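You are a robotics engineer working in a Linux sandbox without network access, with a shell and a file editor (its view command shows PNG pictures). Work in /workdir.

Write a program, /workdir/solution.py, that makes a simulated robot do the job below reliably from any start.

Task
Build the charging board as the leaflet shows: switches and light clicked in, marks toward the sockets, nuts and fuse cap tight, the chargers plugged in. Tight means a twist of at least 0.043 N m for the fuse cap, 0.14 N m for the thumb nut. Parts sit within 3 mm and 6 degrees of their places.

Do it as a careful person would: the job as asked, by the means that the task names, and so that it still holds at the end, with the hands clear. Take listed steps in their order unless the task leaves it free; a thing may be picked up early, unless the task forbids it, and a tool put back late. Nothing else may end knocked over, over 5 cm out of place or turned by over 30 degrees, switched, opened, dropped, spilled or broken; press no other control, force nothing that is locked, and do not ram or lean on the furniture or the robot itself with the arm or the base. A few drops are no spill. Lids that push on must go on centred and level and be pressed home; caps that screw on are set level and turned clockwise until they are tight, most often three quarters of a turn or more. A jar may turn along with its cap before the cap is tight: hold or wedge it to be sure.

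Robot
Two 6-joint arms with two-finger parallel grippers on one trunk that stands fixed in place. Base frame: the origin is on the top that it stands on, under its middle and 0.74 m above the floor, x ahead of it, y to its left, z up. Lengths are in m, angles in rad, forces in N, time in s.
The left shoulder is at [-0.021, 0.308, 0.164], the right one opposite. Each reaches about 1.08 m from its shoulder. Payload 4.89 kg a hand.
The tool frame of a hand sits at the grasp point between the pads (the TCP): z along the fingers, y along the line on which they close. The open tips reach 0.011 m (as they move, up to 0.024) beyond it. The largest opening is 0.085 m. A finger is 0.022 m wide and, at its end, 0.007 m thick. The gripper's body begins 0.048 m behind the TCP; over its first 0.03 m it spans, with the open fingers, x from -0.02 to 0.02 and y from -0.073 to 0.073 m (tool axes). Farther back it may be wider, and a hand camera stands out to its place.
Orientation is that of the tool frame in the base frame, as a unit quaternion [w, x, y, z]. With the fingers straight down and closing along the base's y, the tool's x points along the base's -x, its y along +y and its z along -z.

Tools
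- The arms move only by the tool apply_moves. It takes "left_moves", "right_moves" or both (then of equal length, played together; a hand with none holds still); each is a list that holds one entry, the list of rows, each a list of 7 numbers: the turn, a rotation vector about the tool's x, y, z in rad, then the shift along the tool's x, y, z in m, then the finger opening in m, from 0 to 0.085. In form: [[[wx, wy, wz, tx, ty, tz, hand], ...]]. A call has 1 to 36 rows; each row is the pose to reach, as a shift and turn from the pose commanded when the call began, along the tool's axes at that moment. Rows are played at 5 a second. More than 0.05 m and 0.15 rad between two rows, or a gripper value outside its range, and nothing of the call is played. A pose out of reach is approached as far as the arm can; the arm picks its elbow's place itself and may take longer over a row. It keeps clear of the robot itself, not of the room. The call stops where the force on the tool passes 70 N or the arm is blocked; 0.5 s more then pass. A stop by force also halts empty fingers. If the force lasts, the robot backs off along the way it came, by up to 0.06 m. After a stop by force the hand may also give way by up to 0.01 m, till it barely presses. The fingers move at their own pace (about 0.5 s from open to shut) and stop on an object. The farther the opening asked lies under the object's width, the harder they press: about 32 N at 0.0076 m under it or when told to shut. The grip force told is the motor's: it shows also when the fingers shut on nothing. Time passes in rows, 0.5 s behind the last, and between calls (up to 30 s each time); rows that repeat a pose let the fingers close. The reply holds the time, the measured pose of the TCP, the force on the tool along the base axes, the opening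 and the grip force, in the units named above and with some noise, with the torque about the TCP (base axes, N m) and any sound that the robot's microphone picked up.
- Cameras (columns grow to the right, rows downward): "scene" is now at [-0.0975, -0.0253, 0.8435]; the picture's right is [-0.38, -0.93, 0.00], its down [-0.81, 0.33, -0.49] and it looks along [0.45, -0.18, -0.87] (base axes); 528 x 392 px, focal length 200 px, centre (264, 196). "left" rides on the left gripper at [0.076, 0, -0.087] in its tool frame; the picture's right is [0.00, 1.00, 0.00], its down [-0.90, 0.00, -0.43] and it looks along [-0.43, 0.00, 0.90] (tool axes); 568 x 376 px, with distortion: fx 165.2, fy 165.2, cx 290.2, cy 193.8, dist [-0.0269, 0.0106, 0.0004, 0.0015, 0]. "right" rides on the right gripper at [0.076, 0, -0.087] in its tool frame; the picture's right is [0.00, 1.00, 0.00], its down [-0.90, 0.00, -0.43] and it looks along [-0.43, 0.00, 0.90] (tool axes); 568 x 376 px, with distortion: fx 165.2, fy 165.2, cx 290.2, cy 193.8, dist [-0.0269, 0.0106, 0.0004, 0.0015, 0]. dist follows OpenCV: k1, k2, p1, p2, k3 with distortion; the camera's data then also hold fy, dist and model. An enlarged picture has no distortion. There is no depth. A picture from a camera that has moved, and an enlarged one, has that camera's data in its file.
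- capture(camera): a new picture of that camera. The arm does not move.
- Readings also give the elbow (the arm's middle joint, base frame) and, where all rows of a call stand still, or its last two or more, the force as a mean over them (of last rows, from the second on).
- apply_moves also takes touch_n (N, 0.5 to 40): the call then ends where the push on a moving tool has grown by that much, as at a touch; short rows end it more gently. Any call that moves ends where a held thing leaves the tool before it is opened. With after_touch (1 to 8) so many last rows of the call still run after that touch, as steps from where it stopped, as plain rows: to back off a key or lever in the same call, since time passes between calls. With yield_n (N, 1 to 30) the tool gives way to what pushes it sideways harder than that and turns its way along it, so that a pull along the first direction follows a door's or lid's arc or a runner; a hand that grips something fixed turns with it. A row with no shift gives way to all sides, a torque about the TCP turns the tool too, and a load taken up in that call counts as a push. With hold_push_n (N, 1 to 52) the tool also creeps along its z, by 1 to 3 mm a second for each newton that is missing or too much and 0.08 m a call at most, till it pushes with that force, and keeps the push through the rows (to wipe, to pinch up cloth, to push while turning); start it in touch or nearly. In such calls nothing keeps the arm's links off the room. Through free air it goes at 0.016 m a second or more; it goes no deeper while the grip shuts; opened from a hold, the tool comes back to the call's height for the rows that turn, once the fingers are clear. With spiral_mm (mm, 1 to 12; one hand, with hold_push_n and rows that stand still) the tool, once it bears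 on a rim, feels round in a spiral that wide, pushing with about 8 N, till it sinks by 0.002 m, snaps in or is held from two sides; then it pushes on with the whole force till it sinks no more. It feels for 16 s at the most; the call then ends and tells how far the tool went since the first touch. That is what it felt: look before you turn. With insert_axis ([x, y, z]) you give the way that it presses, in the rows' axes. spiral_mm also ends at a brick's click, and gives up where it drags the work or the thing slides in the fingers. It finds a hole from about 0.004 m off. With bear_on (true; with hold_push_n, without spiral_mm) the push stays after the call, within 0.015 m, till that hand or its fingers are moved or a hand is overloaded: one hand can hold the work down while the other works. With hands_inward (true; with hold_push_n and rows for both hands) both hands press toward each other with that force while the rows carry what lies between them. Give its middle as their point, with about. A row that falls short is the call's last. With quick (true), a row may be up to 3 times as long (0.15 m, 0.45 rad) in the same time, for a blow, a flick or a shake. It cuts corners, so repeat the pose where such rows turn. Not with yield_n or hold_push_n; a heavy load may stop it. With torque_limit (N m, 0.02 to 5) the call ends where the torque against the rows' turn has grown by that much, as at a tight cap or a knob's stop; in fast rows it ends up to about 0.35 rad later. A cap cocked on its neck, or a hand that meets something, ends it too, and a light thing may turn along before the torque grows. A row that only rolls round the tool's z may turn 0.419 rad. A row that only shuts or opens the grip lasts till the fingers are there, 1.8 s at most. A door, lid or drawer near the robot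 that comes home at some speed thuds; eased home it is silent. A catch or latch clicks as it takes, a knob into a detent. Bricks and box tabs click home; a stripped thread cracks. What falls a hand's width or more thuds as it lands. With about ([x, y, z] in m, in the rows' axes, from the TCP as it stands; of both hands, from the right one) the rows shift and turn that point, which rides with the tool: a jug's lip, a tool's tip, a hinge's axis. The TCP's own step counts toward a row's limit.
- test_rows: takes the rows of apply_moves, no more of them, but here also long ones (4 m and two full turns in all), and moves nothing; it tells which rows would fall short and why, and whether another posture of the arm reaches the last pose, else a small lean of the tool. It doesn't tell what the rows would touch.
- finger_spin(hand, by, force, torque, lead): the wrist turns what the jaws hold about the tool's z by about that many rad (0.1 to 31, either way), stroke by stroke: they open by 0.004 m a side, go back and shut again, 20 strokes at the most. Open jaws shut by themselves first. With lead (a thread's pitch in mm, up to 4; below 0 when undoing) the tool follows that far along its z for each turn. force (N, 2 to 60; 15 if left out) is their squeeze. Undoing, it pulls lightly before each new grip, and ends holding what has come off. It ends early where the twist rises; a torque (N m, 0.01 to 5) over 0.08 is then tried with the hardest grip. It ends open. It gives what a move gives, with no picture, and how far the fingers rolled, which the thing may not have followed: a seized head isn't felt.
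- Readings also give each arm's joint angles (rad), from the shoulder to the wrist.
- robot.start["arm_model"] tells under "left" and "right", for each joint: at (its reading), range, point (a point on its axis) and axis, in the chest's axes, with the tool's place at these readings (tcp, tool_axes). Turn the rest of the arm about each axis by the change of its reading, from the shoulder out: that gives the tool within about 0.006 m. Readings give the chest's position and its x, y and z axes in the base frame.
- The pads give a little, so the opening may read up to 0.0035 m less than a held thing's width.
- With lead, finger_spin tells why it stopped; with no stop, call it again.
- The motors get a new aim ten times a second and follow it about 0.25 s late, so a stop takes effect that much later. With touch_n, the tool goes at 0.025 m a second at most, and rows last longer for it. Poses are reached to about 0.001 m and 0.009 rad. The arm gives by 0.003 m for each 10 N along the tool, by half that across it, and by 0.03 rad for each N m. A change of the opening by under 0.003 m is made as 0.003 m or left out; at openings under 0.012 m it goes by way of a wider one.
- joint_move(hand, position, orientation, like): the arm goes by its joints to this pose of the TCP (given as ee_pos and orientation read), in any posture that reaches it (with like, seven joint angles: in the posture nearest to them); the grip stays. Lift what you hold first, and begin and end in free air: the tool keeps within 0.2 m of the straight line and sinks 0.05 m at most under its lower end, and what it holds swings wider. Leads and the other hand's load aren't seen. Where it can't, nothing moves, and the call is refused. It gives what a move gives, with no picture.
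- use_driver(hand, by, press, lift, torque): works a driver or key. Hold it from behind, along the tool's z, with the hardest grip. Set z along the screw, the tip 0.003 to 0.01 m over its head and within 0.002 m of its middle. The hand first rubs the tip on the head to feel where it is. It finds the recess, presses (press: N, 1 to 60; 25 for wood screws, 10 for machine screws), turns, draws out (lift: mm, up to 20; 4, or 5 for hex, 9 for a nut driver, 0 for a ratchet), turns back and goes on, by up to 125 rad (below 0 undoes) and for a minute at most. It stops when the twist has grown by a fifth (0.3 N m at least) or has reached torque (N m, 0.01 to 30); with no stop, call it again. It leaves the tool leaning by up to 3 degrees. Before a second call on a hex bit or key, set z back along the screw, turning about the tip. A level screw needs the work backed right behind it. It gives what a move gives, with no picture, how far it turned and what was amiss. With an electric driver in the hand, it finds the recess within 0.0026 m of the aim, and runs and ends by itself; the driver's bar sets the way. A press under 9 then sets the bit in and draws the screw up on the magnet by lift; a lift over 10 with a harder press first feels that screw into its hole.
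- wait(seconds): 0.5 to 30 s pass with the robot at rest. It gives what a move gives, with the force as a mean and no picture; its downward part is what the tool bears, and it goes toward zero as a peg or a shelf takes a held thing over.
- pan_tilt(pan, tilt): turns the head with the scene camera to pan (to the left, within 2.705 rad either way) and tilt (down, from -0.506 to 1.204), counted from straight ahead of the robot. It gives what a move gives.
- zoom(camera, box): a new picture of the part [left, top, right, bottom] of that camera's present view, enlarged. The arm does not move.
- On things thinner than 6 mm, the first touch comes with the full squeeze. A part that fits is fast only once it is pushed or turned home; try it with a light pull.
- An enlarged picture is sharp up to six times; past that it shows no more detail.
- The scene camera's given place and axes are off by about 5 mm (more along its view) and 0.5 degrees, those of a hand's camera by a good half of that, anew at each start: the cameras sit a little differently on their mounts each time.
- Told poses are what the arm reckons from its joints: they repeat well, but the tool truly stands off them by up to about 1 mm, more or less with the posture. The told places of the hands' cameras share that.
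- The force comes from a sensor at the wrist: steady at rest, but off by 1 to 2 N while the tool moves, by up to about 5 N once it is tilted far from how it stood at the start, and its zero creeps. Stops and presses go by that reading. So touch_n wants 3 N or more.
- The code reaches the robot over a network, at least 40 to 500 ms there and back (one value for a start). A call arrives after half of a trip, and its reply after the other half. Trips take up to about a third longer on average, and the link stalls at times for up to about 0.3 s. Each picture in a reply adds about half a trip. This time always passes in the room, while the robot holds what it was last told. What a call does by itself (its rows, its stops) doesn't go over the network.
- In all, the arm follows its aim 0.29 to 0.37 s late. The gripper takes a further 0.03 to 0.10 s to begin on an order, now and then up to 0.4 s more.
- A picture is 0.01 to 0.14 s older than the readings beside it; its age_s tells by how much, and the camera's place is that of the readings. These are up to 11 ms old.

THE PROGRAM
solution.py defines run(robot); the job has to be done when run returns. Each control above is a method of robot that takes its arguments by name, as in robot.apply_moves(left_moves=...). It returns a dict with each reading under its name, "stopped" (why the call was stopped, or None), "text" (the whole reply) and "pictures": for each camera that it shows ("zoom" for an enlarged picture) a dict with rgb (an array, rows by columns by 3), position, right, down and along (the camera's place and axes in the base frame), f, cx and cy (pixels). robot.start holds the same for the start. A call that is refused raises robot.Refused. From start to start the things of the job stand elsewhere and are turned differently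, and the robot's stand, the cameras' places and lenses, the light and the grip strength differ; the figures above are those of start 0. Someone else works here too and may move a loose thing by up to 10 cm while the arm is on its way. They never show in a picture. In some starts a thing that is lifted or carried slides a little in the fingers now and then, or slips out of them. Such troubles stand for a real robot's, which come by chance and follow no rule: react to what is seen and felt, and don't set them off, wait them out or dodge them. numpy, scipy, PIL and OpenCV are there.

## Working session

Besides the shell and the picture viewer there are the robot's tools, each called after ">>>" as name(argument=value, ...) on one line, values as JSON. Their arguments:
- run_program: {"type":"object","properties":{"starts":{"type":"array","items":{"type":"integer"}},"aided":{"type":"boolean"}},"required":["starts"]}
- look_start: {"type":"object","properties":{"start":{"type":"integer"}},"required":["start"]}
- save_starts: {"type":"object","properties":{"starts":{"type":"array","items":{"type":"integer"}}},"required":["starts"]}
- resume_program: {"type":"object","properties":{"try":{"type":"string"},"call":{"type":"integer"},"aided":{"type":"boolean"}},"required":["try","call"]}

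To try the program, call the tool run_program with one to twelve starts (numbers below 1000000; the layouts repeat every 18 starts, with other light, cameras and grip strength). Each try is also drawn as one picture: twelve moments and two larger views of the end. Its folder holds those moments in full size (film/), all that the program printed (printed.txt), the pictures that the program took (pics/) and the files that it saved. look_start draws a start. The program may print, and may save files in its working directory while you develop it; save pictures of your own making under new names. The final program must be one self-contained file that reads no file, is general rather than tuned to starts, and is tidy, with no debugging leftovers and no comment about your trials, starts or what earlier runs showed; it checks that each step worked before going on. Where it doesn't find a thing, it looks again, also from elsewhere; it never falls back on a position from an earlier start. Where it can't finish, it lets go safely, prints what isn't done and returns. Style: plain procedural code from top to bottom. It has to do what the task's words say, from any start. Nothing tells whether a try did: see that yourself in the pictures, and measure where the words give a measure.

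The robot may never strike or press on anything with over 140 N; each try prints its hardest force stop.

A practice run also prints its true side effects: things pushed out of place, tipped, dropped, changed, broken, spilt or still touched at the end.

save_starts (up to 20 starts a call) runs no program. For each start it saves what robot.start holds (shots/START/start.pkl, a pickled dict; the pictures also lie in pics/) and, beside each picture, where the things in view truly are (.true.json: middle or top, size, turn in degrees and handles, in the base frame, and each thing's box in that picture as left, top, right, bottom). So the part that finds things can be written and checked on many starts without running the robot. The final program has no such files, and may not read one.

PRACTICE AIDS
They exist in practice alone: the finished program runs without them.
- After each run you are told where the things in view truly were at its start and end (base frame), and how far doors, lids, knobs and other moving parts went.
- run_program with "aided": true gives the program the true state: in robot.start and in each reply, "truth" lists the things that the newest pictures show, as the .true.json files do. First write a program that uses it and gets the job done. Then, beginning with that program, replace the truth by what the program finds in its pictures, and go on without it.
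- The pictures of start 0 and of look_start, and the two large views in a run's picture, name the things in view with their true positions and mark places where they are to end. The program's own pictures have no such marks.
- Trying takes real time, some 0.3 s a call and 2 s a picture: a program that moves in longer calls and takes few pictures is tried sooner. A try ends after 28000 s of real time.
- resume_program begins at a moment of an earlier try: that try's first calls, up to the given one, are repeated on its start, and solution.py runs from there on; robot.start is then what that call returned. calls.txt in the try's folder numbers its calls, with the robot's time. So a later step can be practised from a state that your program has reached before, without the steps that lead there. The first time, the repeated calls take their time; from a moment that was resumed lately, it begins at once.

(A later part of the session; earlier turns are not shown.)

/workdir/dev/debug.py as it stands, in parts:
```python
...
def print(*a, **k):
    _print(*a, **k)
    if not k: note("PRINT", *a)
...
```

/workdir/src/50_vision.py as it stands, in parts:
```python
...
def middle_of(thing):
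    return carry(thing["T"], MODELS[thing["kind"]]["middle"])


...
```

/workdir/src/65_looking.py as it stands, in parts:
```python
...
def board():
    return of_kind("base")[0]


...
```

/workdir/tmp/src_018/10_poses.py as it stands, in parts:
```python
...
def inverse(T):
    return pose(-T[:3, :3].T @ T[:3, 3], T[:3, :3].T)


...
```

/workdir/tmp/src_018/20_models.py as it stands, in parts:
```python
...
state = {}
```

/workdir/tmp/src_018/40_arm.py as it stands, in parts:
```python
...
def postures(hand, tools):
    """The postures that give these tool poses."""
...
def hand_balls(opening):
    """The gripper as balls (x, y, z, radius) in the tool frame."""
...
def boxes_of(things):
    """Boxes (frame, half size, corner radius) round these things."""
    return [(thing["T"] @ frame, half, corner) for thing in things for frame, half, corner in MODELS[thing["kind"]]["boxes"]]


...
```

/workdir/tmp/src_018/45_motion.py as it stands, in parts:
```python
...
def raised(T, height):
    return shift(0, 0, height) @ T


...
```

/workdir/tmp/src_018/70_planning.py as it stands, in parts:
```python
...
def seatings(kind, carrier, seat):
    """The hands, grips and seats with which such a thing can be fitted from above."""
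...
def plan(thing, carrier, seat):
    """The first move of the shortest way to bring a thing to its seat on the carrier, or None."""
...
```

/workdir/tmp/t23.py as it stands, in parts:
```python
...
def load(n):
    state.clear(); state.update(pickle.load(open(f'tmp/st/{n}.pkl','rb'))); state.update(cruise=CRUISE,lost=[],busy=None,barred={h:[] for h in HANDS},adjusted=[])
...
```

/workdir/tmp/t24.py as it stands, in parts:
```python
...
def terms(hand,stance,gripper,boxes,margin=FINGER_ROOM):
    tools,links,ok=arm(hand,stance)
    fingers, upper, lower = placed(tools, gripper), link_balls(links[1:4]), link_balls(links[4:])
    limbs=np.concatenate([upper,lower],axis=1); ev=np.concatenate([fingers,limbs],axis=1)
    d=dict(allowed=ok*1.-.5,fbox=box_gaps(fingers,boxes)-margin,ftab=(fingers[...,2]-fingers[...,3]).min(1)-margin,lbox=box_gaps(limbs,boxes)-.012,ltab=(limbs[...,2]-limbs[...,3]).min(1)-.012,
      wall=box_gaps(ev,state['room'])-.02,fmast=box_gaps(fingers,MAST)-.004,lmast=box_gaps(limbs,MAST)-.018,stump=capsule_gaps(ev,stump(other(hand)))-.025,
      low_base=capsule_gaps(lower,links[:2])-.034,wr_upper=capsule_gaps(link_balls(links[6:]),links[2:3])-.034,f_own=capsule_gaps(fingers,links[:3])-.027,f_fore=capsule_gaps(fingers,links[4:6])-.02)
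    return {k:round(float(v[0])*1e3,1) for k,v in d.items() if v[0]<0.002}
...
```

```bash
cd /workdir; export OMP_NUM_THREADS=1 OPENBLAS_NUM_THREADS=1; cat > tmp/t26.py <<'E'
exec(open('/workdir/tmp/t24.py').read().split("if sys.argv[0]")[0])
_picks=picks
def picks(thing,hand,grip,width,T):
    r=_picks(thing,hand,grip,width,T)
    if 'real' not in thing:
        tools=np.array([s@inverse(grip) for s in T])
        for tl in tools[:12:2]:
            key=(hand,tl.round(3).tobytes())
            if key in seen: continue
            seen.add(key)
            if postures(hand,tl)[0][1]<1.0: print('  ',hand,'z',tl[:3,2].round(2),'y',tl[:3,1].round(2),postures(hand,tl)[0].round(2),len(r),*[terms(hand,postures(hand,raised(tl,h)),hand_balls(width+.009),boxes_of(state['things'])) for h in (0,.04,.09)])
    return r
for f in sys.argv[1:]:
    d=pickle.load(open(f'tmp/st/fail_{f}.pkl','rb')); state.clear(); state.update(d['state']); th=d['thing']; seen=set()
    print(f,middle_of(th).round(3),th['T'][2,:3].round(1), 'ways',len(seatings(th['kind'],board(),d['seat'])))
    print('=>',plan(th,board(),d['seat']) is not None)
E
python tmp/t26.py 3_socket 2_smallswitch | sed "s/'//g; s/  */ /g" | cut -c1-250
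```

```text
3_socket [ 0.16 -0.351 0.015] [0. 0. 1.] ways 4
 right z [ 0. 0. -1.] y [-0.17 -0.98 0. ] [-0.97 -0. 0.04 -0. 1.57 2.35] 0 {allowed: -500.0, fbox: -6.5, ltab: -33.5, lmast: -79.5, low_base: -117.3, wr_upper: -106.9, f_own: -129.4} {allowed: -500.0, lmast: -90.0, low_base: -77.3, wr_upper: -67.2, f
 right z [ 0. 0. -1.] y [ 0.98 -0.17 0. ] [-0.97 -0. 0.04 -0. 1.57 0.78] 0 {allowed: -500.0, fbox: -6.6, ltab: -33.5, lmast: -79.5, low_base: -117.3, wr_upper: -106.9, f_own: -129.4} {allowed: -500.0, lmast: -90.0, low_base: -77.3, wr_upper: -67.2, f
 right z [ 0. 0. -1.] y [0.17 0.98 0. ] [-0.97 -0. 0.04 -0. 1.57 -0.79] 0 {allowed: -500.0, fbox: -6.5, ltab: -33.5, lmast: -79.5, low_base: -117.3, wr_upper: -106.9, f_own: -129.4} {allowed: -500.0, lmast: -90.0, low_base: -77.3, wr_upper: -67.2, f_
 right z [ 0. 0. -1.] y [-0.98 0.17 0. ] [-0.97 -0. 0.04 -0. 1.57 -2.36] 0 {allowed: -500.0, fbox: -6.6, ltab: -33.5, lmast: -79.5, low_base: -117.3, wr_upper: -106.9, f_own: -129.4} {allowed: -500.0, lmast: -90.0, low_base: -77.3, wr_upper: -67.2, f
 left z [ 0. 0. -1.] y [-0.17 -0.98 0. ] [ 1.26 0.77 0.02 -0. 1.57 -2.05] 0 {stump: -12.7} {stump: -12.7} {stump: -10.9}
 right z [ 0. 0. -1.] y [-0.17 -0.98 0. ] [-0.99 0. 0.02 -0. 1.57 2.33] 0 {allowed: -500.0, fbox: -4.3, lbox: 0.8, ltab: -65.2, lmast: -88.8, low_base: -135.8, wr_upper: -123.4, f_own: -112.1} {allowed: -500.0, ltab: -0.9, lmast: -81.8, low_base: -95
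 left z [ 0.47 -0.08 -0.88] y [-0.17 -0.98 0. ] [ 1.42 0.78 0.03 -0.17 2.04 -1.94] 0 {fmast: -9.1, lmast: -5.6, stump: -54.3} {stump: -54.3} {stump: -54.3}
 right z [ 0.47 -0.08 -0.88] y [-0.17 -0.98 0. ] [ 0.22 0.11 0.03 -0.47 1.75 -2.8 ] 0 {allowed: -500.0, fbox: -12.0, ltab: -210.0, fmast: -2.3, low_base: -103.3, wr_upper: -89.0, f_own: -68.7} {allowed: -500.0, ltab: -106.5, low_base: -86.0, wr_upper
 left z [-0.47 0.08 -0.88] y [-0.17 -0.98 0. ] [ 1.14 0.74 0.03 0.3 1.17 -2.24] 0 {stump: -1.8} {stump: -1.8} {stump: -1.8}
 right z [-0.47 0.08 -0.88] y [-0.17 -0.98 0. ] [-0.43 0.07 0.03 0.49 1.69 2.92] 0 {allowed: -500.0, low_base: -4.1, f_own: -27.1} {low_base: -2.0, f_own: -34.3} {f_own: -33.5}
 left z [ 0.71 -0.12 -0.7 ] y [-0.17 -0.98 0. ] [ 1.5 0.77 0.03 -0.25 2.34 -1.92] 0 {fmast: -16.5, lmast: -24.7, stump: -69.2} {lmast: -8.4, stump: -69.2} {stump: -69.2}
 right z [ 0.71 -0.12 -0.7 ] y [-0.17 -0.98 0. ] [ 0.66 0.12 0.03 -0.6 2.13 -2.48] 0 {allowed: -500.0, fbox: -2.0, ltab: -328.3, fmast: -16.5, lmast: -56.4, low_base: -120.7, wr_upper: -102.5, f_own: -70.0} {allowed: -500.0, ltab: -245.0, low_base: -
 left z [-0.71 0.12 -0.7 ] y [-0.17 -0.98 0. ] [ 1.08 0.73 0.03 0.57 0.97 -2.42] 0 {fbox: -22.8, stump: -2.2} {stump: -2.2} {stump: -2.2}
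 right z [-0.71 0.12 -0.7 ] y [-0.17 -0.98 0. ] [-0.36 0.08 0.03 0.79 1.71 3.01] 0 {fbox: -22.8, f_own: -4.2} {f_own: -4.2} {f_own: -17.2}
 left z [ 0. 0. -1.] y [ 0.98 -0.17 0. ] [ 1.27 0.76 0.02 -0. 1.57 -0.48] 0 {stump: -12.3} {stump: -12.3} {stump: -11.6}
 right z [ 0. 0. -1.] y [ 0.98 -0.17 0. ] [-0.94 -0. 0.02 -0. 1.57 0.8 ] 0 {allowed: -500.0, fbox: -4.5, lbox: 1.6, ltab: -65.2, lmast: -78.5, low_base: -135.8, wr_upper: -123.4, f_own: -112.1} {allowed: -500.0, ltab: -0.9, lmast: -67.1, low_base: -9
 left z [ 0.08 0.47 -0.88] y [ 0.98 -0.17 0. ] [ 1.33 0.78 0.03 0.46 1.76 -0.37] 0 {fmast: -9.1, lmast: -35.7, stump: -54.6} {lmast: -35.8, stump: -54.6} {allowed: -500.0, lmast: -37.9, stump: -54.6}
 right z [ 0.08 0.47 -0.88] y [ 0.98 -0.17 0. ] [-2.14 -0.11 0.03 0.47 1.76 -0.35] 0 {allowed: -500.0, fbox: -12.0, lbox: -33.6, ltab: -11.6, fmast: -2.6, low_base: -103.4, wr_upper: -105.4, f_own: -88.8} {allowed: -500.0, low_base: -86.1, wr_upper: 
 left z [-0.08 -0.47 -0.88] y [ 0.98 -0.17 0. ] [ 1.18 0.75 0.03 -0.43 1.31 -0.5 ] 0 {stump: -2.0} {stump: -2.0} {stump: -2.0}
 right z [-0.08 -0.47 -0.88] y [ 0.98 -0.17 0. ] [0.36 0.12 0.03 0.27 2. 2.16] 0 {allowed: -500.0, low_base: -23.6, wr_upper: -14.9, f_own: -4.0} {allowed: -500.0, f_own: -11.8} {f_own: -18.7}
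 left z [ 0.12 0.71 -0.7 ] y [ 0.98 -0.17 0. ] [ 1.36 0.78 0.03 0.76 1.85 -0.28] 0 {allowed: -500.0, fmast: -16.5, lmast: -53.4, stump: -69.0} {allowed: -500.0, lmast: -51.8, stump: -69.0} {allowed: -500.0, lmast: -50.0, stump: -69.0}
 right z [ 0.12 0.71 -0.7 ] y [ 0.98 -0.17 0. ] [-2.58 -0.12 0.03 0.6 2.13 -0.66] 0 {allowed: -500.0, fbox: -1.0, lbox: -65.8, ltab: -51.5, fmast: -16.5, low_base: -120.7, wr_upper: -104.0, f_own: -69.9, f_fore: -17.3} {allowed: -500.0, lbox: -10.0, 
 left z [-0.12 -0.71 -0.7 ] y [ 0.98 -0.17 0. ] [ 1.13 0.73 0.03 -0.7 1.14 -0.46] 0 {fbox: -9.1, stump: -2.5} {stump: -2.5} {stump: -2.5}
 right z [-0.12 -0.71 -0.7 ] y [ 0.98 -0.17 0. ] [0.58 0.13 0.03 0.62 2.12 2.51] 0 {fbox: -9.1, f_own: -4.5} {f_own: -4.5} {f_own: -4.5}
 left z [ 0. 0. -1.] y [0.17 0.98 0. ] [ 1.27 0.76 0.02 -0. 1.57 1.1 ] 0 {fmast: -0.2, stump: -24.8} {stump: -24.8} {stump: -20.3}
 right z [ 0. 0. -1.] y [0.17 0.98 0. ] [-0.94 0. 0.02 -0. 1.57 -0.77] 0 {allowed: -500.0, fbox: -8.8, lbox: 1.6, ltab: -65.2, lmast: -78.1, low_base: -135.8, wr_upper: -123.4, f_own: -112.1} {allowed: -500.0, ltab: -0.9, lmast: -67.1, low_base: -95.
 left z [-0.47 0.08 -0.88] y [0.17 0.98 0. ] [1.14 0.74 0.03 0.3 1.17 0.9 ] 0 {stump: -2.1} {stump: -1.8} {stump: -1.8}
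 right z [-0.47 0.08 -0.88] y [0.17 0.98 0. ] [-0.43 0.07 0.03 0.49 1.69 -0.22] 0 {allowed: -500.0, low_base: -4.1, f_own: -65.3} {low_base: -2.0, f_own: -58.7} {f_own: -33.5}
 left z [ 0.47 -0.08 -0.88] y [0.17 0.98 0. ] [ 1.42 0.78 0.03 -0.17 2.04 1.2 ] 0 {fmast: -9.1, lmast: -5.6, stump: -54.3} {stump: -54.3} {stump: -54.3}
 right z [ 0.47 -0.08 -0.88] y [0.17 0.98 0. ] [ 0.22 0.11 0.03 -0.47 1.75 0.35] 0 {allowed: -500.0, fbox: -12.0, ltab: -210.0, fmast: -2.3, low_base: -103.3, wr_upper: -89.0, f_own: -68.7} {allowed: -500.0, ltab: -106.5, low_base: -86.0, wr_upper: -
 left z [-0.71 0.12 -0.7 ] y [0.17 0.98 0. ] [1.08 0.73 0.03 0.57 0.97 0.73] 0 {fbox: -0.2, stump: -2.2} {stump: -2.2} {stump: -2.2}
 right z [-0.71 0.12 -0.7 ] y [0.17 0.98 0. ] [-0.36 0.08 0.03 0.79 1.71 -0.13] 0 {fbox: -0.2, f_own: -20.8} {f_own: -16.9} {f_own: -17.2}
 left z [ 0.71 -0.12 -0.7 ] y [0.17 0.98 0. ] [ 1.5 0.77 0.03 -0.25 2.34 1.22] 0 {fmast: -16.5, lmast: -24.7, stump: -69.2} {lmast: -8.4, stump: -69.2} {stump: -69.2}
 right z [ 0.71 -0.12 -0.7 ] y [0.17 0.98 0. ] [ 0.66 0.12 0.03 -0.6 2.13 0.66] 0 {allowed: -500.0, fbox: -2.0, ltab: -328.3, fmast: -16.5, lmast: -56.4, low_base: -120.7, wr_upper: -102.5, f_own: -70.0} {allowed: -500.0, ltab: -245.0, low_base: -97.
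 left z [ 0. 0. -1.] y [-0.98 0.17 0. ] [ 1.27 0.77 0.02 -0. 1.57 2.67] 0 {fmast: -0.4, stump: -23.8} {stump: -23.8} {stump: -19.4}
 right z [ 0. 0. -1.] y [-0.98 0.17 0. ] [-0.99 0. 0.02 -0. 1.57 -2.39] 0 {allowed: -500.0, fbox: -8.9, lbox: 0.8, ltab: -65.2, lmast: -88.8, low_base: -135.8, wr_upper: -123.4, f_own: -112.1} {allowed: -500.0, ltab: -0.9, lmast: -82.4, low_base: -95
 left z [-0.08 -0.47 -0.88] y [-0.98 0.17 0. ] [ 1.18 0.75 0.03 -0.43 1.31 2.64] 0 {stump: -2.0} {stump: -2.0} {stump: -2.0}
 right z [-0.08 -0.47 -0.88] y [-0.98 0.17 0. ] [ 0.36 0.12 0.03 0.27 2. -0.98] 0 {allowed: -500.0, low_base: -23.6, wr_upper: -14.9, f_own: -4.0} {allowed: -500.0, f_own: -11.8} {f_own: -18.7}
 left z [ 0.08 0.47 -0.88] y [-0.98 0.17 0. ] [1.33 0.78 0.03 0.46 1.76 2.77] 0 {fmast: -9.1, lmast: -35.7, stump: -54.6} {lmast: -35.8, stump: -54.6} {allowed: -500.0, lmast: -37.9, stump: -54.6}
 right z [ 0.08 0.47 -0.88] y [-0.98 0.17 0. ] [-2.14 -0.11 0.03 0.47 1.76 2.79] 0 {allowed: -500.0, fbox: -12.0, lbox: -33.6, ltab: -11.6, fmast: -2.6, low_base: -103.4, wr_upper: -105.4, f_own: -88.8} {allowed: -500.0, low_base: -86.1, wr_upper: -8
 left z [-0.12 -0.71 -0.7 ] y [-0.98 0.17 0. ] [ 1.13 0.73 0.03 -0.7 1.14 2.68] 0 {stump: -2.5} {stump: -2.5} {stump: -2.5}
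 right z [-0.12 -0.71 -0.7 ] y [-0.98 0.17 0. ] [ 0.58 0.13 0.03 0.62 2.12 -0.63] 0 {f_own: -4.5} {f_own: -4.5} {f_own: -4.5}
 left z [ 0.12 0.71 -0.7 ] y [-0.98 0.17 0. ] [1.36 0.78 0.03 0.76 1.85 2.86] 0 {allowed: -500.0, fmast: -16.5, lmast: -53.4, stump: -69.0} {allowed: -500.0, lmast: -51.8, stump: -69.0} {allowed: -500.0, lmast: -50.0, stump: -69.0}
 right z [ 0.12 0.71 -0.7 ] y [-0.98 0.17 0. ] [-2.58 -0.12 0.03 0.6 2.13 2.48] 0 {allowed: -500.0, fbox: -1.0, lbox: -65.8, ltab: -51.5, fmast: -16.5, low_base: -120.7, wr_upper: -104.0, f_own: -69.9} {allowed: -500.0, lbox: -10.0, low_base: -97.6, 
 left z [ 0.7 -0.12 -0.71] y [-0.17 -0.98 0. ] [ 1.49 0.77 0.03 -0.25 2.32 -1.92] 0 {fmast: -15.9, lmast: -23.6, stump: -68.6} {lmast: -7.4, stump: -68.6} {stump: -68.6}
 right z [ 0.7 -0.12 -0.71] y [-0.17 -0.98 0. ] [ 0.65 0.12 0.03 -0.6 2.12 -2.49] 0 {allowed: -500.0, fbox: -3.4, ltab: -325.0, fmast: -15.9, lmast: -51.4, low_base: -119.1, wr_upper: -101.5, f_own: -68.9} {allowed: -500.0, ltab: -236.0, low_base: -9
 left z [ 0.78 -0.14 -0.61] y [-0.17 -0.98 0. ] [ 1.52 0.77 0.02 -0.28 2.45 -1.93] 0 {fmast: -20.2, lmast: -32.7, stump: -73.3} {lmast: -16.3, stump: -73.3} {stump: -73.3}
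 right z [ 0.78 -0.14 -0.61] y [-0.17 -0.98 0. ] [ 1.13 0.1 0.02 -0.33 2.44 -2. ] 0 {allowed: -500.0, ltab: -320.6, fmast: -20.2, lmast: -70.7, low_base: -124.1, wr_upper: -122.4, f_own: -75.3} {allowed: -500.0, ltab: -67.9, low_base: -109.0, wr_uppe
 left z [ 0.6 -0.11 -0.79] y [-0.17 -0.98 0. ] [ 1.46 0.78 0.03 -0.21 2.2 -1.92] 0 {fmast: -12.1, lmast: -14.7, stump: -63.6} {lmast: 0.8, stump: -63.6} {stump: -63.6}
 right z [ 0.6 -0.11 -0.79] y [-0.17 -0.98 0. ] [ 0.5 0.12 0.03 -0.54 1.96 -2.58] 0 {allowed: -500.0, fbox: -11.8, ltab: -277.2, fmast: -12.1, lmast: -9.7, low_base: -109.9, wr_upper: -91.1, f_own: -59.9} {allowed: -500.0, ltab: -165.4, low_base: -88
 left z [ 0.85 -0.15 -0.5 ] y [-0.17 -0.98 0. ] [ 1.54 0.77 0.02 -0.34 2.58 -1.96] 0 {fmast: -20.6, lmast: -43.6, stump: -73.8} {lmast: -28.0, stump: -73.8} {lmast: -7.8, stump: -73.8}
 right z [ 0.85 -0.15 -0.5 ] y [-0.17 -0.98 0. ] [ 1.34 0.09 0.02 -0.09 2.61 -1.68] 0 {allowed: -500.0, ltab: -318.7, fmast: -20.6, lmast: -73.0, low_base: -117.3, wr_upper: -124.0, f_own: -75.8, f_fore: -7.6} {allowed: -500.0, low_base: -123.0, wr_u
 left z [ 0.49 -0.09 -0.87] y [-0.17 -0.98 0. ] [ 1.43 0.78 0.03 -0.18 2.07 -1.94] 0 {fmast: -8.9, lmast: -6.8, stump: -57.0} {stump: -57.0} {stump: -57.0}
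 right z [ 0.49 -0.09 -0.87] y [-0.17 -0.98 0. ] [ 0.28 0.11 0.03 -0.48 1.79 -2.74] 0 {allowed: -500.0, fbox: -11.1, ltab: -218.3, fmast: -3.8, low_base: -103.1, wr_upper: -88.6, f_own: -67.6} {allowed: -500.0, ltab: -112.9, low_base: -85.9, wr_upper
 left z [-0.7 0.12 -0.71] y [-0.17 -0.98 0. ] [ 1.08 0.73 0.03 0.55 0.98 -2.41] 0 {fbox: -21.7, stump: -2.4} {stump: -2.4} {stump: -2.4}
 right z [-0.7 0.12 -0.71] y [-0.17 -0.98 0. ] [-0.37 0.08 0.03 0.78 1.71 3.01] 0 {fbox: -21.7, f_own: -4.4} {f_own: -4.4} {f_own: -17.4}
 left z [-0.6 0.11 -0.79] y [-0.17 -0.98 0. ] [ 1.1 0.74 0.03 0.43 1.06 -2.33] 0 {fbox: -4.5, stump: -1.6} {stump: -1.6} {stump: -1.6}
 right z [-0.6 0.11 -0.79] y [-0.17 -0.98 0. ] [-0.39 0.07 0.03 0.64 1.7 2.97] 0 {fbox: -4.5, f_own: -6.5} {f_own: -13.2} {f_own: -22.3}
 left z [-0.78 0.14 -0.61] y [-0.17 -0.98 0. ] [ 1.06 0.73 0.02 0.69 0.91 -2.5 ] 0 {fbox: -24.3, ftab: -3.4, stump: -0.5} {fbox: 0.6, stump: -0.5} {stump: -0.5}
 right z [-0.78 0.14 -0.61] y [-0.17 -0.98 0. ] [-0.35 0.08 0.02 0.91 1.71 3.03] 0 {allowed: -500.0, fbox: -24.3, ftab: -3.4, f_own: -2.5} {allowed: -500.0, fbox: 0.6, f_own: -2.5} {allowed: -500.0, f_own: -15.6}
 left z [-0.49 0.09 -0.87] y [-0.17 -0.98 0. ] [ 1.13 0.74 0.03 0.32 1.15 -2.26] 0 {stump: -0.8} {stump: -0.8} {stump: -0.8}
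 right z [-0.49 0.09 -0.87] y [-0.17 -0.98 0. ] [-0.42 0.07 0.03 0.51 1.69 2.93] 0 {allowed: -500.0, low_base: 1.5, f_own: -22.7} {f_own: -29.3} {f_own: -30.2}
 left z [-0.85 0.15 -0.5 ] y [-0.17 -0.98 0. ] [ 1.05 0.72 0.02 0.84 0.85 -2.6 ] 0 {fbox: -21.5, ftab: -21.2, stump: -3.5} {fbox: -17.0, stump: -3.5} {stump: -3.5}
 right z [-0.85 0.15 -0.5 ] y [-0.17 -0.98 0. ] [-0.34 0.08 0.02 1.04 1.71 3.06] 0 {allowed: -500.0, fbox: -21.5, ftab: -21.2, f_own: -5.5} {allowed: -500.0, fbox: -17.0, f_own: -5.5} {allowed: -500.0, f_own: -18.5}
 left z [ 0.12 0.7 -0.71] y [ 0.98 -0.17 0. ] [ 1.36 0.78 0.03 0.75 1.84 -0.28] 0 {allowed: -500.0, fmast: -15.9, lmast: -52.9, stump: -68.5} {allowed: -500.0, lmast: -51.2, stump: -68.5} {allowed: -500.0, lmast: -49.5, stump: -68.5}
 right z [ 0.12 0.7 -0.71] y [ 0.98 -0.17 0. ] [-2.57 -0.12 0.03 0.6 2.12 -0.65] 0 {allowed: -500.0, fbox: -2.4, lbox: -62.7, ltab: -48.2, fmast: -15.9, low_base: -119.1, wr_upper: -102.9, f_own: -68.8, f_fore: -15.8} {allowed: -500.0, lbox: -6.7, lo
 left z [ 0.14 0.78 -0.61] y [ 0.98 -0.17 0. ] [ 1.37 0.78 0.02 0.88 1.87 -0.24] 0 {allowed: -500.0, fmast: -20.2, lmast: -57.4, stump: -72.7} {allowed: -500.0, lmast: -55.8, stump: -72.7} {allowed: -500.0, lmast: -54.1, stump: -72.7}
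 right z [ 0.14 0.78 -0.61] y [ 0.98 -0.17 0. ] [-2.29 -0.11 0.02 0.84 1.99 -0.35] 0 {allowed: -500.0, fmast: -20.2, low_base: -107.4, wr_upper: -88.3, f_own: -74.7} {allowed: -500.0, low_base: -133.9, wr_upper: -92.6, f_own: -93.8} {allowed: -500.0,
 left z [ 0.11 0.6 -0.79] y [ 0.98 -0.17 0. ] [ 1.35 0.78 0.03 0.62 1.81 -0.32] 0 {allowed: -500.0, fmast: -12.1, lmast: -48.2, stump: -63.7} {allowed: -500.0, lmast: -46.5, stump: -63.7} {allowed: -500.0, lmast: -44.7, stump: -63.7}
 right z [ 0.11 0.6 -0.79] y [ 0.98 -0.17 0. ] [-2.42 -0.12 0.03 0.54 1.96 -0.57] 0 {allowed: -500.0, fbox: -12.6, lbox: -39.5, ltab: -25.9, fmast: -12.1, low_base: -109.9, wr_upper: -97.1, f_own: -64.9, f_fore: -0.4} {allowed: -500.0, low_base: -88.
 left z [ 0.15 0.85 -0.5 ] y [ 0.98 -0.17 0. ] [ 1.37 0.78 0.02 1.01 1.89 -0.19] 0 {allowed: -500.0, fmast: -20.6, lmast: -60.4, stump: -73.2} {allowed: -500.0, lmast: -58.8, stump: -73.2} {allowed: -500.0, lmast: -57.1, stump: -73.2}
 right z [ 0.15 0.85 -0.5 ] y [ 0.98 -0.17 0. ] [-2.19 -0.11 0.02 1. 1.95 -0.24] 0 {allowed: -500.0, fmast: -20.6, lmast: -1.7, low_base: -87.2, wr_upper: -70.2, f_own: -75.2} {allowed: -500.0, low_base: -110.7, wr_upper: -85.7, f_own: -88.6} {allowe
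 left z [ 0.09 0.49 -0.87] y [ 0.98 -0.17 0. ] [ 1.34 0.78 0.03 0.49 1.77 -0.36] 0 {allowed: -500.0, fmast: -8.9, lmast: -39.0, stump: -57.2} {allowed: -500.0, lmast: -41.2, stump: -57.2} {allowed: -500.0, lmast: -39.3, stump: -57.2}
 right z [ 0.09 0.49 -0.87] y [ 0.98 -0.17 0. ] [-2.21 -0.11 0.03 0.48 1.8 -0.41] 0 {allowed: -500.0, fbox: -11.1, lbox: -34.2, ltab: -12.2, fmast: -3.9, low_base: -103.2, wr_upper: -102.2, f_own: -84.7} {allowed: -500.0, low_base: -86.0, wr_upper: -
 left z [-0.12 -0.7 -0.71] y [ 0.98 -0.17 0. ] [ 1.13 0.74 0.03 -0.69 1.15 -0.46] 0 {fbox: -7.0, stump: -2.6} {stump: -2.6} {stump: -2.6}
 right z [-0.12 -0.7 -0.71] y [ 0.98 -0.17 0. ] [0.58 0.13 0.03 0.6 2.11 2.49] 0 {fbox: -7.0, f_own: -4.6} {f_own: -4.6} {f_own: -4.6}
 left z [-0.11 -0.6 -0.79] y [ 0.98 -0.17 0. ] [ 1.16 0.74 0.03 -0.57 1.23 -0.49] 0 {stump: -1.9} {stump: -1.9} {stump: -1.9}
 right z [-0.11 -0.6 -0.79] y [ 0.98 -0.17 0. ] [0.5 0.12 0.03 0.45 2.07 2.36] 0 {allowed: -500.0, f_own: -3.9} {f_own: -3.9} {f_own: -5.8}
< truncated lines 80-81 >
... 0.13 0.02 0.76 2.15 2.62] 0 {fbox: -23.3, ftab: -3.4, f_own: -2.8} {f_own: -2.8} {f_own: -2.8}
 left z [-0.09 -0.49 -0.87] y [ 0.98 -0.17 0. ] [ 1.18 0.75 0.03 -0.45 1.3 -0.5 ] 0 {stump: -1.1} {stump: -1.1} {stump: -1.1}
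 right z [-0.09 -0.49 -0.87] y [ 0.98 -0.17 0. ] [0.39 0.12 0.03 0.3 2.01 2.2 ] 0 {allowed: -500.0, low_base: -16.8, wr_upper: -9.2, f_own: -3.1} {allowed: -500.0, f_own: -7.3} {f_own: -15.1}
 left z [-0.15 -0.85 -0.5 ] y [ 0.98 -0.17 0. ] [ 1.1 0.73 0.02 -0.94 1.02 -0.36] 0 {fbox: -20.6, ftab: -21.2, lbox: -5.1, stump: -3.8} {fbox: -2.2, stump: -3.8} {stump: -3.8}
 right z [-0.15 -0.85 -0.5 ] y [ 0.98 -0.17 0. ] [0.68 0.13 0.02 0.91 2.18 2.73] 0 {fbox: -20.6, ftab: -21.2, f_own: -5.8} {fbox: -2.2, f_own: -5.8} {f_own: -5.8}
 left z [-0.7 0.12 -0.71] y [0.17 0.98 0. ] [1.08 0.73 0.03 0.55 0.98 0.74] 0 {fbox: 0.3, stump: -2.4} {stump: -2.4} {stump: -2.4}
 right z [-0.7 0.12 -0.71] y [0.17 0.98 0. ] [-0.37 0.08 0.03 0.78 1.71 -0.14] 0 {fbox: 0.3, f_own: -23.1} {f_own: -19.0} {f_own: -17.4}
 left z [-0.78 0.14 -0.61] y [0.17 0.98 0. ] [1.06 0.73 0.02 0.69 0.91 0.64] 0 {fbox: -4.4, stump: -0.5} {stump: -0.5} {stump: -0.5}
 right z [-0.78 0.14 -0.61] y [0.17 0.98 0. ] [-0.35 0.08 0.02 0.91 1.71 -0.11] 0 {fbox: -4.4, f_own: -2.5} {f_own: -2.5} {f_own: -15.6}
 left z [-0.6 0.11 -0.79] y [0.17 0.98 0. ] [1.1 0.74 0.03 0.43 1.06 0.82] 0 {stump: -1.6} {stump: -1.6} {stump: -1.6}
 right z [-0.6 0.11 -0.79] y [0.17 0.98 0. ] [-0.39 0.07 0.03 0.64 1.7 -0.17] 0 {f_own: -41.5} {f_own: -35.7} {f_own: -22.3}
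 left z [-0.85 0.15 -0.5 ] y [0.17 0.98 0. ] [1.05 0.72 0.02 0.84 0.85 0.54] 0 {fbox: -13.7, stump: -3.5} {stump: -3.5} {stump: -3.5}
 right z [-0.85 0.15 -0.5 ] y [0.17 0.98 0. ] [-0.34 0.08 0.02 1.04 1.71 -0.08] 0 {fbox: -13.7, f_own: -5.5} {f_own: -5.5} {f_own: -18.5}
 left z [-0.49 0.09 -0.87] y [0.17 0.98 0. ] [1.13 0.74 0.03 0.32 1.15 0.89] 0 {stump: -0.8} {stump: -0.8} {stump: -0.8}
 right z [-0.49 0.09 -0.87] y [0.17 0.98 0. ] [-0.42 0.07 0.03 0.51 1.69 -0.21] 0 {allowed: -500.0, low_base: 1.5, f_own: -60.3} {f_own: -53.4} {f_own: -30.2}
 left z [ 0.7 -0.12 -0.71] y [0.17 0.98 0. ] [ 1.49 0.77 0.03 -0.25 2.32 1.22] 0 {fmast: -15.9, lmast: -23.6, stump: -68.6} {lmast: -7.4, stump: -68.6} {stump: -68.6}
 right z [ 0.7 -0.12 -0.71] y [0.17 0.98 0. ] [ 0.65 0.12 0.03 -0.6 2.12 0.65] 0 {allowed: -500.0, fbox: -3.4, ltab: -325.0, fmast: -15.9, lmast: -51.4, low_base: -119.1, wr_upper: -101.5, f_own: -68.9} {allowed: -500.0, ltab: -236.0, low_base: -96.7
 left z [ 0.6 -0.11 -0.79] y [0.17 0.98 0. ] [ 1.46 0.78 0.03 -0.21 2.2 1.22] 0 {fmast: -12.1, lmast: -14.7, stump: -63.6} {lmast: 0.8, stump: -63.6} {stump: -63.6}
 right z [ 0.6 -0.11 -0.79] y [0.17 0.98 0. ] [ 0.5 0.12 0.03 -0.54 1.96 0.57] 0 {allowed: -500.0, fbox: -11.8, ltab: -277.2, fmast: -12.1, lmast: -9.7, low_base: -109.9, wr_upper: -91.1, f_own: -59.9} {allowed: -500.0, ltab: -165.4, low_base: -88.1,
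 left z [ 0.78 -0.14 -0.61] y [0.17 0.98 0. ] [ 1.52 0.77 0.02 -0.28 2.45 1.22] 0 {ftab: -3.4, fmast: -20.2, lmast: -32.7, stump: -73.3} {lmast: -16.3, stump: -73.3} {stump: -73.3}
 right z [ 0.78 -0.14 -0.61] y [0.17 0.98 0. ] [ 1.13 0.1 0.02 -0.33 2.44 1.15] 0 {allowed: -500.0, ftab: -3.4, ltab: -320.6, fmast: -20.2, lmast: -70.7, low_base: -124.1, wr_upper: -122.4, f_own: -75.3} {allowed: -500.0, ltab: -67.9, low_base: -109.
 left z [ 0.49 -0.09 -0.87] y [0.17 0.98 0. ] [ 1.43 0.78 0.03 -0.18 2.07 1.21] 0 {fmast: -8.9, lmast: -6.8, stump: -57.0} {stump: -57.0} {stump: -57.0}
 right z [ 0.49 -0.09 -0.87] y [0.17 0.98 0. ] [ 0.28 0.11 0.03 -0.48 1.79 0.4 ] 0 {allowed: -500.0, fbox: -11.1, ltab: -218.3, fmast: -3.8, low_base: -103.1, wr_upper: -88.6, f_own: -67.6} {allowed: -500.0, ltab: -112.9, low_base: -85.9, wr_upper: -
 left z [ 0.85 -0.15 -0.5 ] y [0.17 0.98 0. ] [ 1.54 0.77 0.02 -0.34 2.58 1.18] 0 {ftab: -21.2, fmast: -20.6, lmast: -43.6, stump: -73.8} {fmast: -5.1, lmast: -28.0, stump: -73.8} {lmast: -7.8, stump: -73.8}
 right z [ 0.85 -0.15 -0.5 ] y [0.17 0.98 0. ] [ 1.34 0.09 0.02 -0.09 2.61 1.46] 0 {allowed: -500.0, ftab: -21.2, ltab: -318.7, fmast: -20.6, lmast: -73.0, low_base: -117.3, wr_upper: -124.0, f_own: -75.8, f_fore: -7.6} {allowed: -500.0, fmast: -5.1,
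 left z [-0.12 -0.7 -0.71] y [-0.98 0.17 0. ] [ 1.13 0.74 0.03 -0.69 1.15 2.68] 0 {stump: -2.6} {stump: -2.6} {stump: -2.6}
 right z [-0.12 -0.7 -0.71] y [-0.98 0.17 0. ] [ 0.58 0.13 0.03 0.6 2.11 -0.65] 0 {f_own: -4.6} {f_own: -4.6} {f_own: -4.6}
 left z [-0.14 -0.78 -0.61] y [-0.98 0.17 0. ] [ 1.11 0.73 0.02 -0.81 1.08 2.72] 0 {fbox: 0.5, stump: -0.8} {stump: -0.8} {stump: -0.8}
 right z [-0.14 -0.78 -0.61] y [-0.98 0.17 0. ] [ 0.64 0.13 0.02 0.76 2.15 -0.52] 0 {fbox: 0.5, f_own: -2.8} {f_own: -2.8} {f_own: -2.8}
 left z [-0.11 -0.6 -0.79] y [-0.98 0.17 0. ] [ 1.16 0.74 0.03 -0.57 1.23 2.65] 0 {stump: -1.9} {stump: -1.9} {stump: -1.9}
 right z [-0.11 -0.6 -0.79] y [-0.98 0.17 0. ] [ 0.5 0.12 0.03 0.45 2.07 -0.78] 0 {allowed: -500.0, f_own: -3.9} {f_own: -3.9} {f_own: -5.8}
 left z [-0.15 -0.85 -0.5 ] y [-0.98 0.17 0. ] [ 1.1 0.73 0.02 -0.94 1.02 2.78] 0 {fbox: -6.2, lbox: -5.1, stump: -3.8} {stump: -3.8} {stump: -3.8}
 right z [-0.15 -0.85 -0.5 ] y [-0.98 0.17 0. ] [ 0.68 0.13 0.02 0.91 2.18 -0.42] 0 {fbox: -6.2, f_own: -5.8} {f_own: -5.8} {f_own: -5.8}
 left z [-0.09 -0.49 -0.87] y [-0.98 0.17 0. ] [ 1.18 0.75 0.03 -0.45 1.3 2.64] 0 {stump: -1.1} {stump: -1.1} {stump: -1.1}
 right z [-0.09 -0.49 -0.87] y [-0.98 0.17 0. ] [ 0.39 0.12 0.03 0.3 2.01 -0.94] 0 {allowed: -500.0, low_base: -16.8, wr_upper: -9.2, f_own: -3.1} {allowed: -500.0, f_own: -7.3} {f_own: -15.1}
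 left z [ 0.12 0.7 -0.71] y [-0.98 0.17 0. ] [1.36 0.78 0.03 0.75 1.84 2.86] 0 {allowed: -500.0, fmast: -15.9, lmast: -52.9, stump: -68.5} {allowed: -500.0, lmast: -51.2, stump: -68.5} {allowed: -500.0, lmast: -49.5, stump: -68.5}
 right z [ 0.12 0.7 -0.71] y [-0.98 0.17 0. ] [-2.57 -0.12 0.03 0.6 2.12 2.49] 0 {allowed: -500.0, fbox: -2.4, lbox: -62.7, ltab: -48.2, fmast: -15.9, low_base: -119.1, wr_upper: -102.9, f_own: -68.8} {allowed: -500.0, lbox: -6.7, low_base: -96.6, wr
 left z [ 0.11 0.6 -0.79] y [-0.98 0.17 0. ] [1.35 0.78 0.03 0.62 1.81 2.82] 0 {allowed: -500.0, fmast: -12.1, lmast: -48.2, stump: -63.7} {allowed: -500.0, lmast: -46.5, stump: -63.7} {allowed: -500.0, lmast: -44.7, stump: -63.7}
 right z [ 0.11 0.6 -0.79] y [-0.98 0.17 0. ] [-2.42 -0.12 0.03 0.54 1.96 2.57] 0 {allowed: -500.0, fbox: -12.6, lbox: -39.5, ltab: -25.9, fmast: -12.1, low_base: -109.9, wr_upper: -97.1, f_own: -64.9} {allowed: -500.0, low_base: -88.1, wr_upper: -80
 left z [ 0.14 0.78 -0.61] y [-0.98 0.17 0. ] [1.37 0.78 0.02 0.88 1.87 2.9 ] 0 {allowed: -500.0, ftab: -3.4, fmast: -20.2, lmast: -57.4, stump: -72.7} {allowed: -500.0, lmast: -55.8, stump: -72.7} {allowed: -500.0, lmast: -54.1, stump: -72.7}
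 right z [ 0.14 0.78 -0.61] y [-0.98 0.17 0. ] [-2.29 -0.11 0.02 0.84 1.99 2.79] 0 {allowed: -500.0, ftab: -3.4, fmast: -20.2, low_base: -107.4, wr_upper: -88.3, f_own: -74.7} {allowed: -500.0, low_base: -133.9, wr_upper: -92.6, f_own: -93.8} {allowe
 left z [ 0.09 0.49 -0.87] y [-0.98 0.17 0. ] [1.34 0.78 0.03 0.49 1.77 2.78] 0 {allowed: -500.0, fmast: -8.9, lmast: -39.0, stump: -57.2} {allowed: -500.0, lmast: -41.2, stump: -57.2} {allowed: -500.0, lmast: -39.3, stump: -57.2}
 right z [ 0.09 0.49 -0.87] y [-0.98 0.17 0. ] [-2.21 -0.11 0.03 0.48 1.8 2.74] 0 {allowed: -500.0, fbox: -11.1, lbox: -34.2, ltab: -12.2, fmast: -3.9, low_base: -103.2, wr_upper: -102.2, f_own: -84.7} {allowed: -500.0, low_base: -86.0, wr_upper: -87
 left z [ 0.15 0.85 -0.5 ] y [-0.98 0.17 0. ] [1.37 0.78 0.02 1.01 1.89 2.95] 0 {allowed: -500.0, ftab: -21.2, fmast: -20.6, lmast: -60.4, stump: -73.2} {allowed: -500.0, fmast: -3.8, lmast: -58.8, stump: -73.2} {allowed: -500.0, lmast: -57.1, stump:
 right z [ 0.15 0.85 -0.5 ] y [-0.98 0.17 0. ] [-2.19 -0.11 0.02 1. 1.95 2.91] 0 {allowed: -500.0, ftab: -21.2, fmast: -20.6, lmast: -1.7, low_base: -87.2, wr_upper: -70.2, f_own: -75.2} {allowed: -500.0, fmast: -3.8, low_base: -110.7, wr_upper: -85.
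=> False
2_smallswitch [ 0.071 -0.3 0.011] [1. 0. 0.] ways 4
 left z [-0.64 -0.31 -0.71] y [ 0.44 -0.9 0. ] [ 1.1 0.65 0.03 0.02 0.79 -1.59] 0 {fbox: -3.1, stump: -0.7} {stump: -0.7} {stump: -0.7}
 right z [-0.64 -0.31 -0.71] y [ 0.44 -0.9 0. ] [0.32 0.06 0.03 0.78 1.66 3.05] 0 {allowed: -500.0, fbox: -3.1, f_own: -5.8} {allowed: -500.0, f_own: -14.0} {allowed: -500.0, f_own: -29.3}
 left z [-0.55 -0.27 -0.79] y [ 0.44 -0.9 0. ] [ 1.14 0.66 0.03 -0.02 0.92 -1.54] 0 {stump: -0.7} {stump: -0.7} {stump: -0.7}
 right z [-0.55 -0.27 -0.79] y [ 0.44 -0.9 0. ] [0.31 0.06 0.03 0.65 1.66 3.03] 0 {allowed: -500.0, f_own: -22.3} {allowed: -500.0, f_own: -29.6} {allowed: -500.0, f_own: -36.0}
 left z [-0.71 -0.35 -0.61] y [ 0.44 -0.9 0. ] [ 1.07 0.64 0.03 0.06 0.66 -1.65] 0 {fbox: -3.7, ftab: -2.3, stump: -0.6} {stump: -0.6} {stump: -0.6}
 right z [-0.71 -0.35 -0.61] y [ 0.44 -0.9 0. ] [0.34 0.06 0.03 0.91 1.66 3.07] 0 {allowed: -500.0, fbox: -3.7, ftab: -2.3, f_own: -2.6} {allowed: -500.0, f_own: -2.6} {allowed: -500.0, f_own: -26.4}
 left z [-0.45 -0.22 -0.87] y [ 0.44 -0.9 0. ] [ 1.18 0.67 0.03 -0.04 1.05 -1.5 ] 0 {stump: -2.5} {stump: -2.5} {stump: -2.5}
 right z [-0.45 -0.22 -0.87] y [ 0.44 -0.9 0. ] [0.29 0.05 0.03 0.52 1.66 3. ] 0 {allowed: -500.0, low_base: -15.1, wr_upper: -4.4, f_own: -39.2} {low_base: -12.6, wr_upper: -2.0, f_own: -46.5} {f_own: -43.8}
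 left z [-0.78 -0.38 -0.5 ] y [ 0.44 -0.9 0. ] [ 1.04 0.63 0.02 0.13 0.53 -1.72] 0 {fbox: -3.3, ftab: -20.3, stump: -0.4} {fbox: -2.2, stump: -0.4} {stump: -0.4}
 right z [-0.78 -0.38 -0.5 ] y [ 0.44 -0.9 0. ] [0.34 0.06 0.02 1.04 1.67 3.09] 0 {allowed: -500.0, fbox: -3.3, ftab: -20.3, f_own: -2.4} {allowed: -500.0, fbox: -2.2, f_own: -2.4} {allowed: -500.0, f_own: -27.0}
 left z [-0.64 -0.31 -0.71] y [-0.44 0.9 0. ] [1.1 0.65 0.03 0.02 0.79 1.55] 0 {stump: -0.7} {stump: -0.7} {stump: -0.7}
 right z [-0.64 -0.31 -0.71] y [-0.44 0.9 0. ] [ 0.32 0.06 0.03 0.78 1.66 -0.09] 0 {f_own: -39.0} {f_own: -33.3} {f_own: -29.3}
 left z [-0.71 -0.35 -0.61] y [-0.44 0.9 0. ] [1.07 0.64 0.03 0.06 0.66 1.49] 0 {stump: -0.6} {stump: -0.6} {stump: -0.6}
 right z [-0.71 -0.35 -0.61] y [-0.44 0.9 0. ] [ 0.34 0.06 0.03 0.91 1.66 -0.07] 0 {f_own: -20.2} {f_own: -17.2} {f_own: -26.4}
 left z [-0.55 -0.27 -0.79] y [-0.44 0.9 0. ] [ 1.14 0.66 0.03 -0.02 0.92 1.6 ] 0 {stump: -0.7} {stump: -0.7} {stump: -0.7}
 right z [-0.55 -0.27 -0.79] y [-0.44 0.9 0. ] [ 0.31 0.06 0.03 0.65 1.66 -0.12] 0 {allowed: -500.0, f_own: -58.5} {f_own: -50.0} {f_own: -36.0}
 left z [-0.78 -0.38 -0.5 ] y [-0.44 0.9 0. ] [1.04 0.63 0.02 0.13 0.53 1.42] 0 {fbox: 0.2, stump: -0.4} {stump: -0.4} {stump: -0.4}
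 right z [-0.78 -0.38 -0.5 ] y [-0.44 0.9 0. ] [ 0.34 0.06 0.02 1.04 1.67 -0.06] 0 {fbox: 0.2, f_own: -2.4} {f_own: -2.4} {f_own: -27.0}
 left z [-0.45 -0.22 -0.87] y [-0.44 0.9 0. ] [ 1.18 0.67 0.03 -0.04 1.05 1.65] 0 {stump: -2.5} {stump: -2.5} {stump: -2.5}
 right z [-0.45 -0.22 -0.87] y [-0.44 0.9 0. ] [ 0.29 0.05 0.03 0.52 1.66 -0.15] 0 {allowed: -500.0, low_base: -15.1, wr_upper: -4.4, f_own: -78.0} {low_base: -12.6, wr_upper: -2.0, f_own: -66.7} {f_own: -43.8}
 left z [ 0. 0. -1.] y [ 0.44 -0.9 0. ] [ 1.37 0.71 0.03 0. 1.57 -1.32] 0 {fmast: -0.2, stump: -29.4} {stump: -29.4} {stump: -29.0}
 right z [ 0. 0. -1.] y [ 0.44 -0.9 0. ] [-0.08 -0. 0.03 -0. 1.57 2.61] 0 {allowed: -500.0, fbox: -9.6, ltab: -62.0, low_base: -134.0, wr_upper: -122.3, f_own: -113.9} {allowed: -500.0, ltab: 1.6, low_base: -94.0, wr_upper: -83.8, f_own: -106.1} {all
 left z [ 0.43 0.21 -0.88] y [ 0.44 -0.9 0. ] [ 1.53 0.72 0.03 0.21 2.03 -1.11] 0 {ftab: 1.9, fmast: -9.0, lmast: -8.0, stump: -53.8} {stump: -53.8} {stump: -53.8}
 right z [ 0.43 0.21 -0.88] y [ 0.44 -0.9 0. ] [ 0.98 0.1 0.03 -0.44 1.81 -2.67] 0 {allowed: -500.0, fbox: -10.0, ftab: 1.9, ltab: -201.1, fmast: -4.6, low_base: -105.0, wr_upper: -88.2, f_own: -72.5} {allowed: -500.0, ltab: -100.4, low_base: -87.5, 
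 left z [-0.43 -0.21 -0.88] y [ 0.44 -0.9 0. ] [ 1.2 0.67 0.03 -0.04 1.07 -1.48] 0 {ftab: 1.9, stump: -6.7} {stump: -6.7} {stump: -6.7}
 right z [-0.43 -0.21 -0.88] y [ 0.44 -0.9 0. ] [0.28 0.05 0.03 0.49 1.66 2.98] 0 {allowed: -500.0, ftab: 1.9, low_base: -24.0, wr_upper: -13.3, f_own: -46.2} {low_base: -20.9, wr_upper: -10.2, f_own: -54.7} {low_base: 0.2, f_own: -49.5}
 left z [ 0.64 0.31 -0.7 ] y [ 0.44 -0.9 0. ] [ 1.59 0.72 0.03 0.44 2.26 -0.93] 0 {fmast: -13.6, lmast: -29.1, stump: -55.7} {lmast: -18.8, stump: -55.7} {lmast: -8.6, stump: -55.7}
 right z [ 0.64 0.31 -0.7 ] y [ 0.44 -0.9 0. ] [ 1.88 0.11 0.03 -0.15 2.36 -1.78] 0 {allowed: -500.0, fmast: -13.6, low_base: -124.1, wr_upper: -118.6, f_own: -57.7} {allowed: -500.0, low_base: -100.0, wr_upper: -86.8, f_own: -57.7} {allowed: -500.0,
 left z [-0.64 -0.31 -0.7 ] y [ 0.44 -0.9 0. ] [ 1.11 0.65 0.03 0.01 0.77 -1.59] 0 {fbox: -1.7, stump: -3.3} {stump: -3.3} {stump: -3.3}
 right z [-0.64 -0.31 -0.7 ] y [ 0.44 -0.9 0. ] [0.32 0.05 0.03 0.8 1.66 3.05] 0 {allowed: -500.0, fbox: -1.7, f_own: -8.7} {allowed: -500.0, f_own: -17.5} {allowed: -500.0, f_own: -33.4}
 left z [ 0. 0. -1.] y [-0.44 0.9 0. ] [1.37 0.71 0.03 0. 1.57 1.82] 0 {fmast: -0.2, stump: -29.4} {stump: -29.4} {stump: -29.0}
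 right z [ 0. 0. -1.] y [-0.44 0.9 0. ] [-0.08 -0. 0.03 -0. 1.57 -0.53] 0 {allowed: -500.0, fbox: -9.6, ltab: -62.0, low_base: -134.0, wr_upper: -122.3, f_own: -113.9} {allowed: -500.0, ltab: 1.6, low_base: -94.0, wr_upper: -83.8, f_own: -106.1} {all
 left z [-0.43 -0.21 -0.88] y [-0.44 0.9 0. ] [ 1.2 0.67 0.03 -0.04 1.07 1.66] 0 {ftab: 1.9, stump: -6.7} {stump: -6.7} {stump: -6.7}
 right z [-0.43 -0.21 -0.88] y [-0.44 0.9 0. ] [ 0.28 0.05 0.03 0.49 1.66 -0.16] 0 {allowed: -500.0, ftab: 1.9, low_base: -24.0, wr_upper: -13.3, f_own: -85.7} {low_base: -20.9, wr_upper: -10.2, f_own: -73.3} {low_base: 0.2, f_own: -49.5}
 left z [ 0.43 0.21 -0.88] y [-0.44 0.9 0. ] [1.53 0.72 0.03 0.21 2.03 2.03] 0 {ftab: 1.9, fmast: -9.0, lmast: -8.0, stump: -53.8} {stump: -53.8} {stump: -53.8}
 right z [ 0.43 0.21 -0.88] y [-0.44 0.9 0. ] [ 0.98 0.1 0.03 -0.44 1.81 0.47] 0 {allowed: -500.0, fbox: -10.0, ftab: 1.9, ltab: -201.1, fmast: -4.6, low_base: -105.0, wr_upper: -88.2, f_own: -72.5} {allowed: -500.0, ltab: -100.4, low_base: -87.5, wr
 left z [-0.64 -0.31 -0.7 ] y [-0.44 0.9 0. ] [1.11 0.65 0.03 0.01 0.77 1.55] 0 {stump: -3.3} {stump: -3.3} {stump: -3.3}
 right z [-0.64 -0.31 -0.7 ] y [-0.44 0.9 0. ] [ 0.32 0.05 0.03 0.8 1.66 -0.09] 0 {f_own: -42.0} {f_own: -36.3} {f_own: -33.4}
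 left z [ 0.64 0.31 -0.7 ] y [-0.44 0.9 0. ] [1.59 0.72 0.03 0.44 2.26 2.21] 0 {fmast: -13.6, lmast: -29.1, stump: -55.7} {lmast: -18.8, stump: -55.7} {lmast: -8.6, stump: -55.7}
 right z [ 0.64 0.31 -0.7 ] y [-0.44 0.9 0. ] [ 1.88 0.11 0.03 -0.15 2.36 1.36] 0 {allowed: -500.0, fmast: -13.6, low_base: -124.1, wr_upper: -118.6, f_own: -57.7} {allowed: -500.0, low_base: -100.0, wr_upper: -86.8, f_own: -57.7} {allowed: -500.0, l
=> False
```

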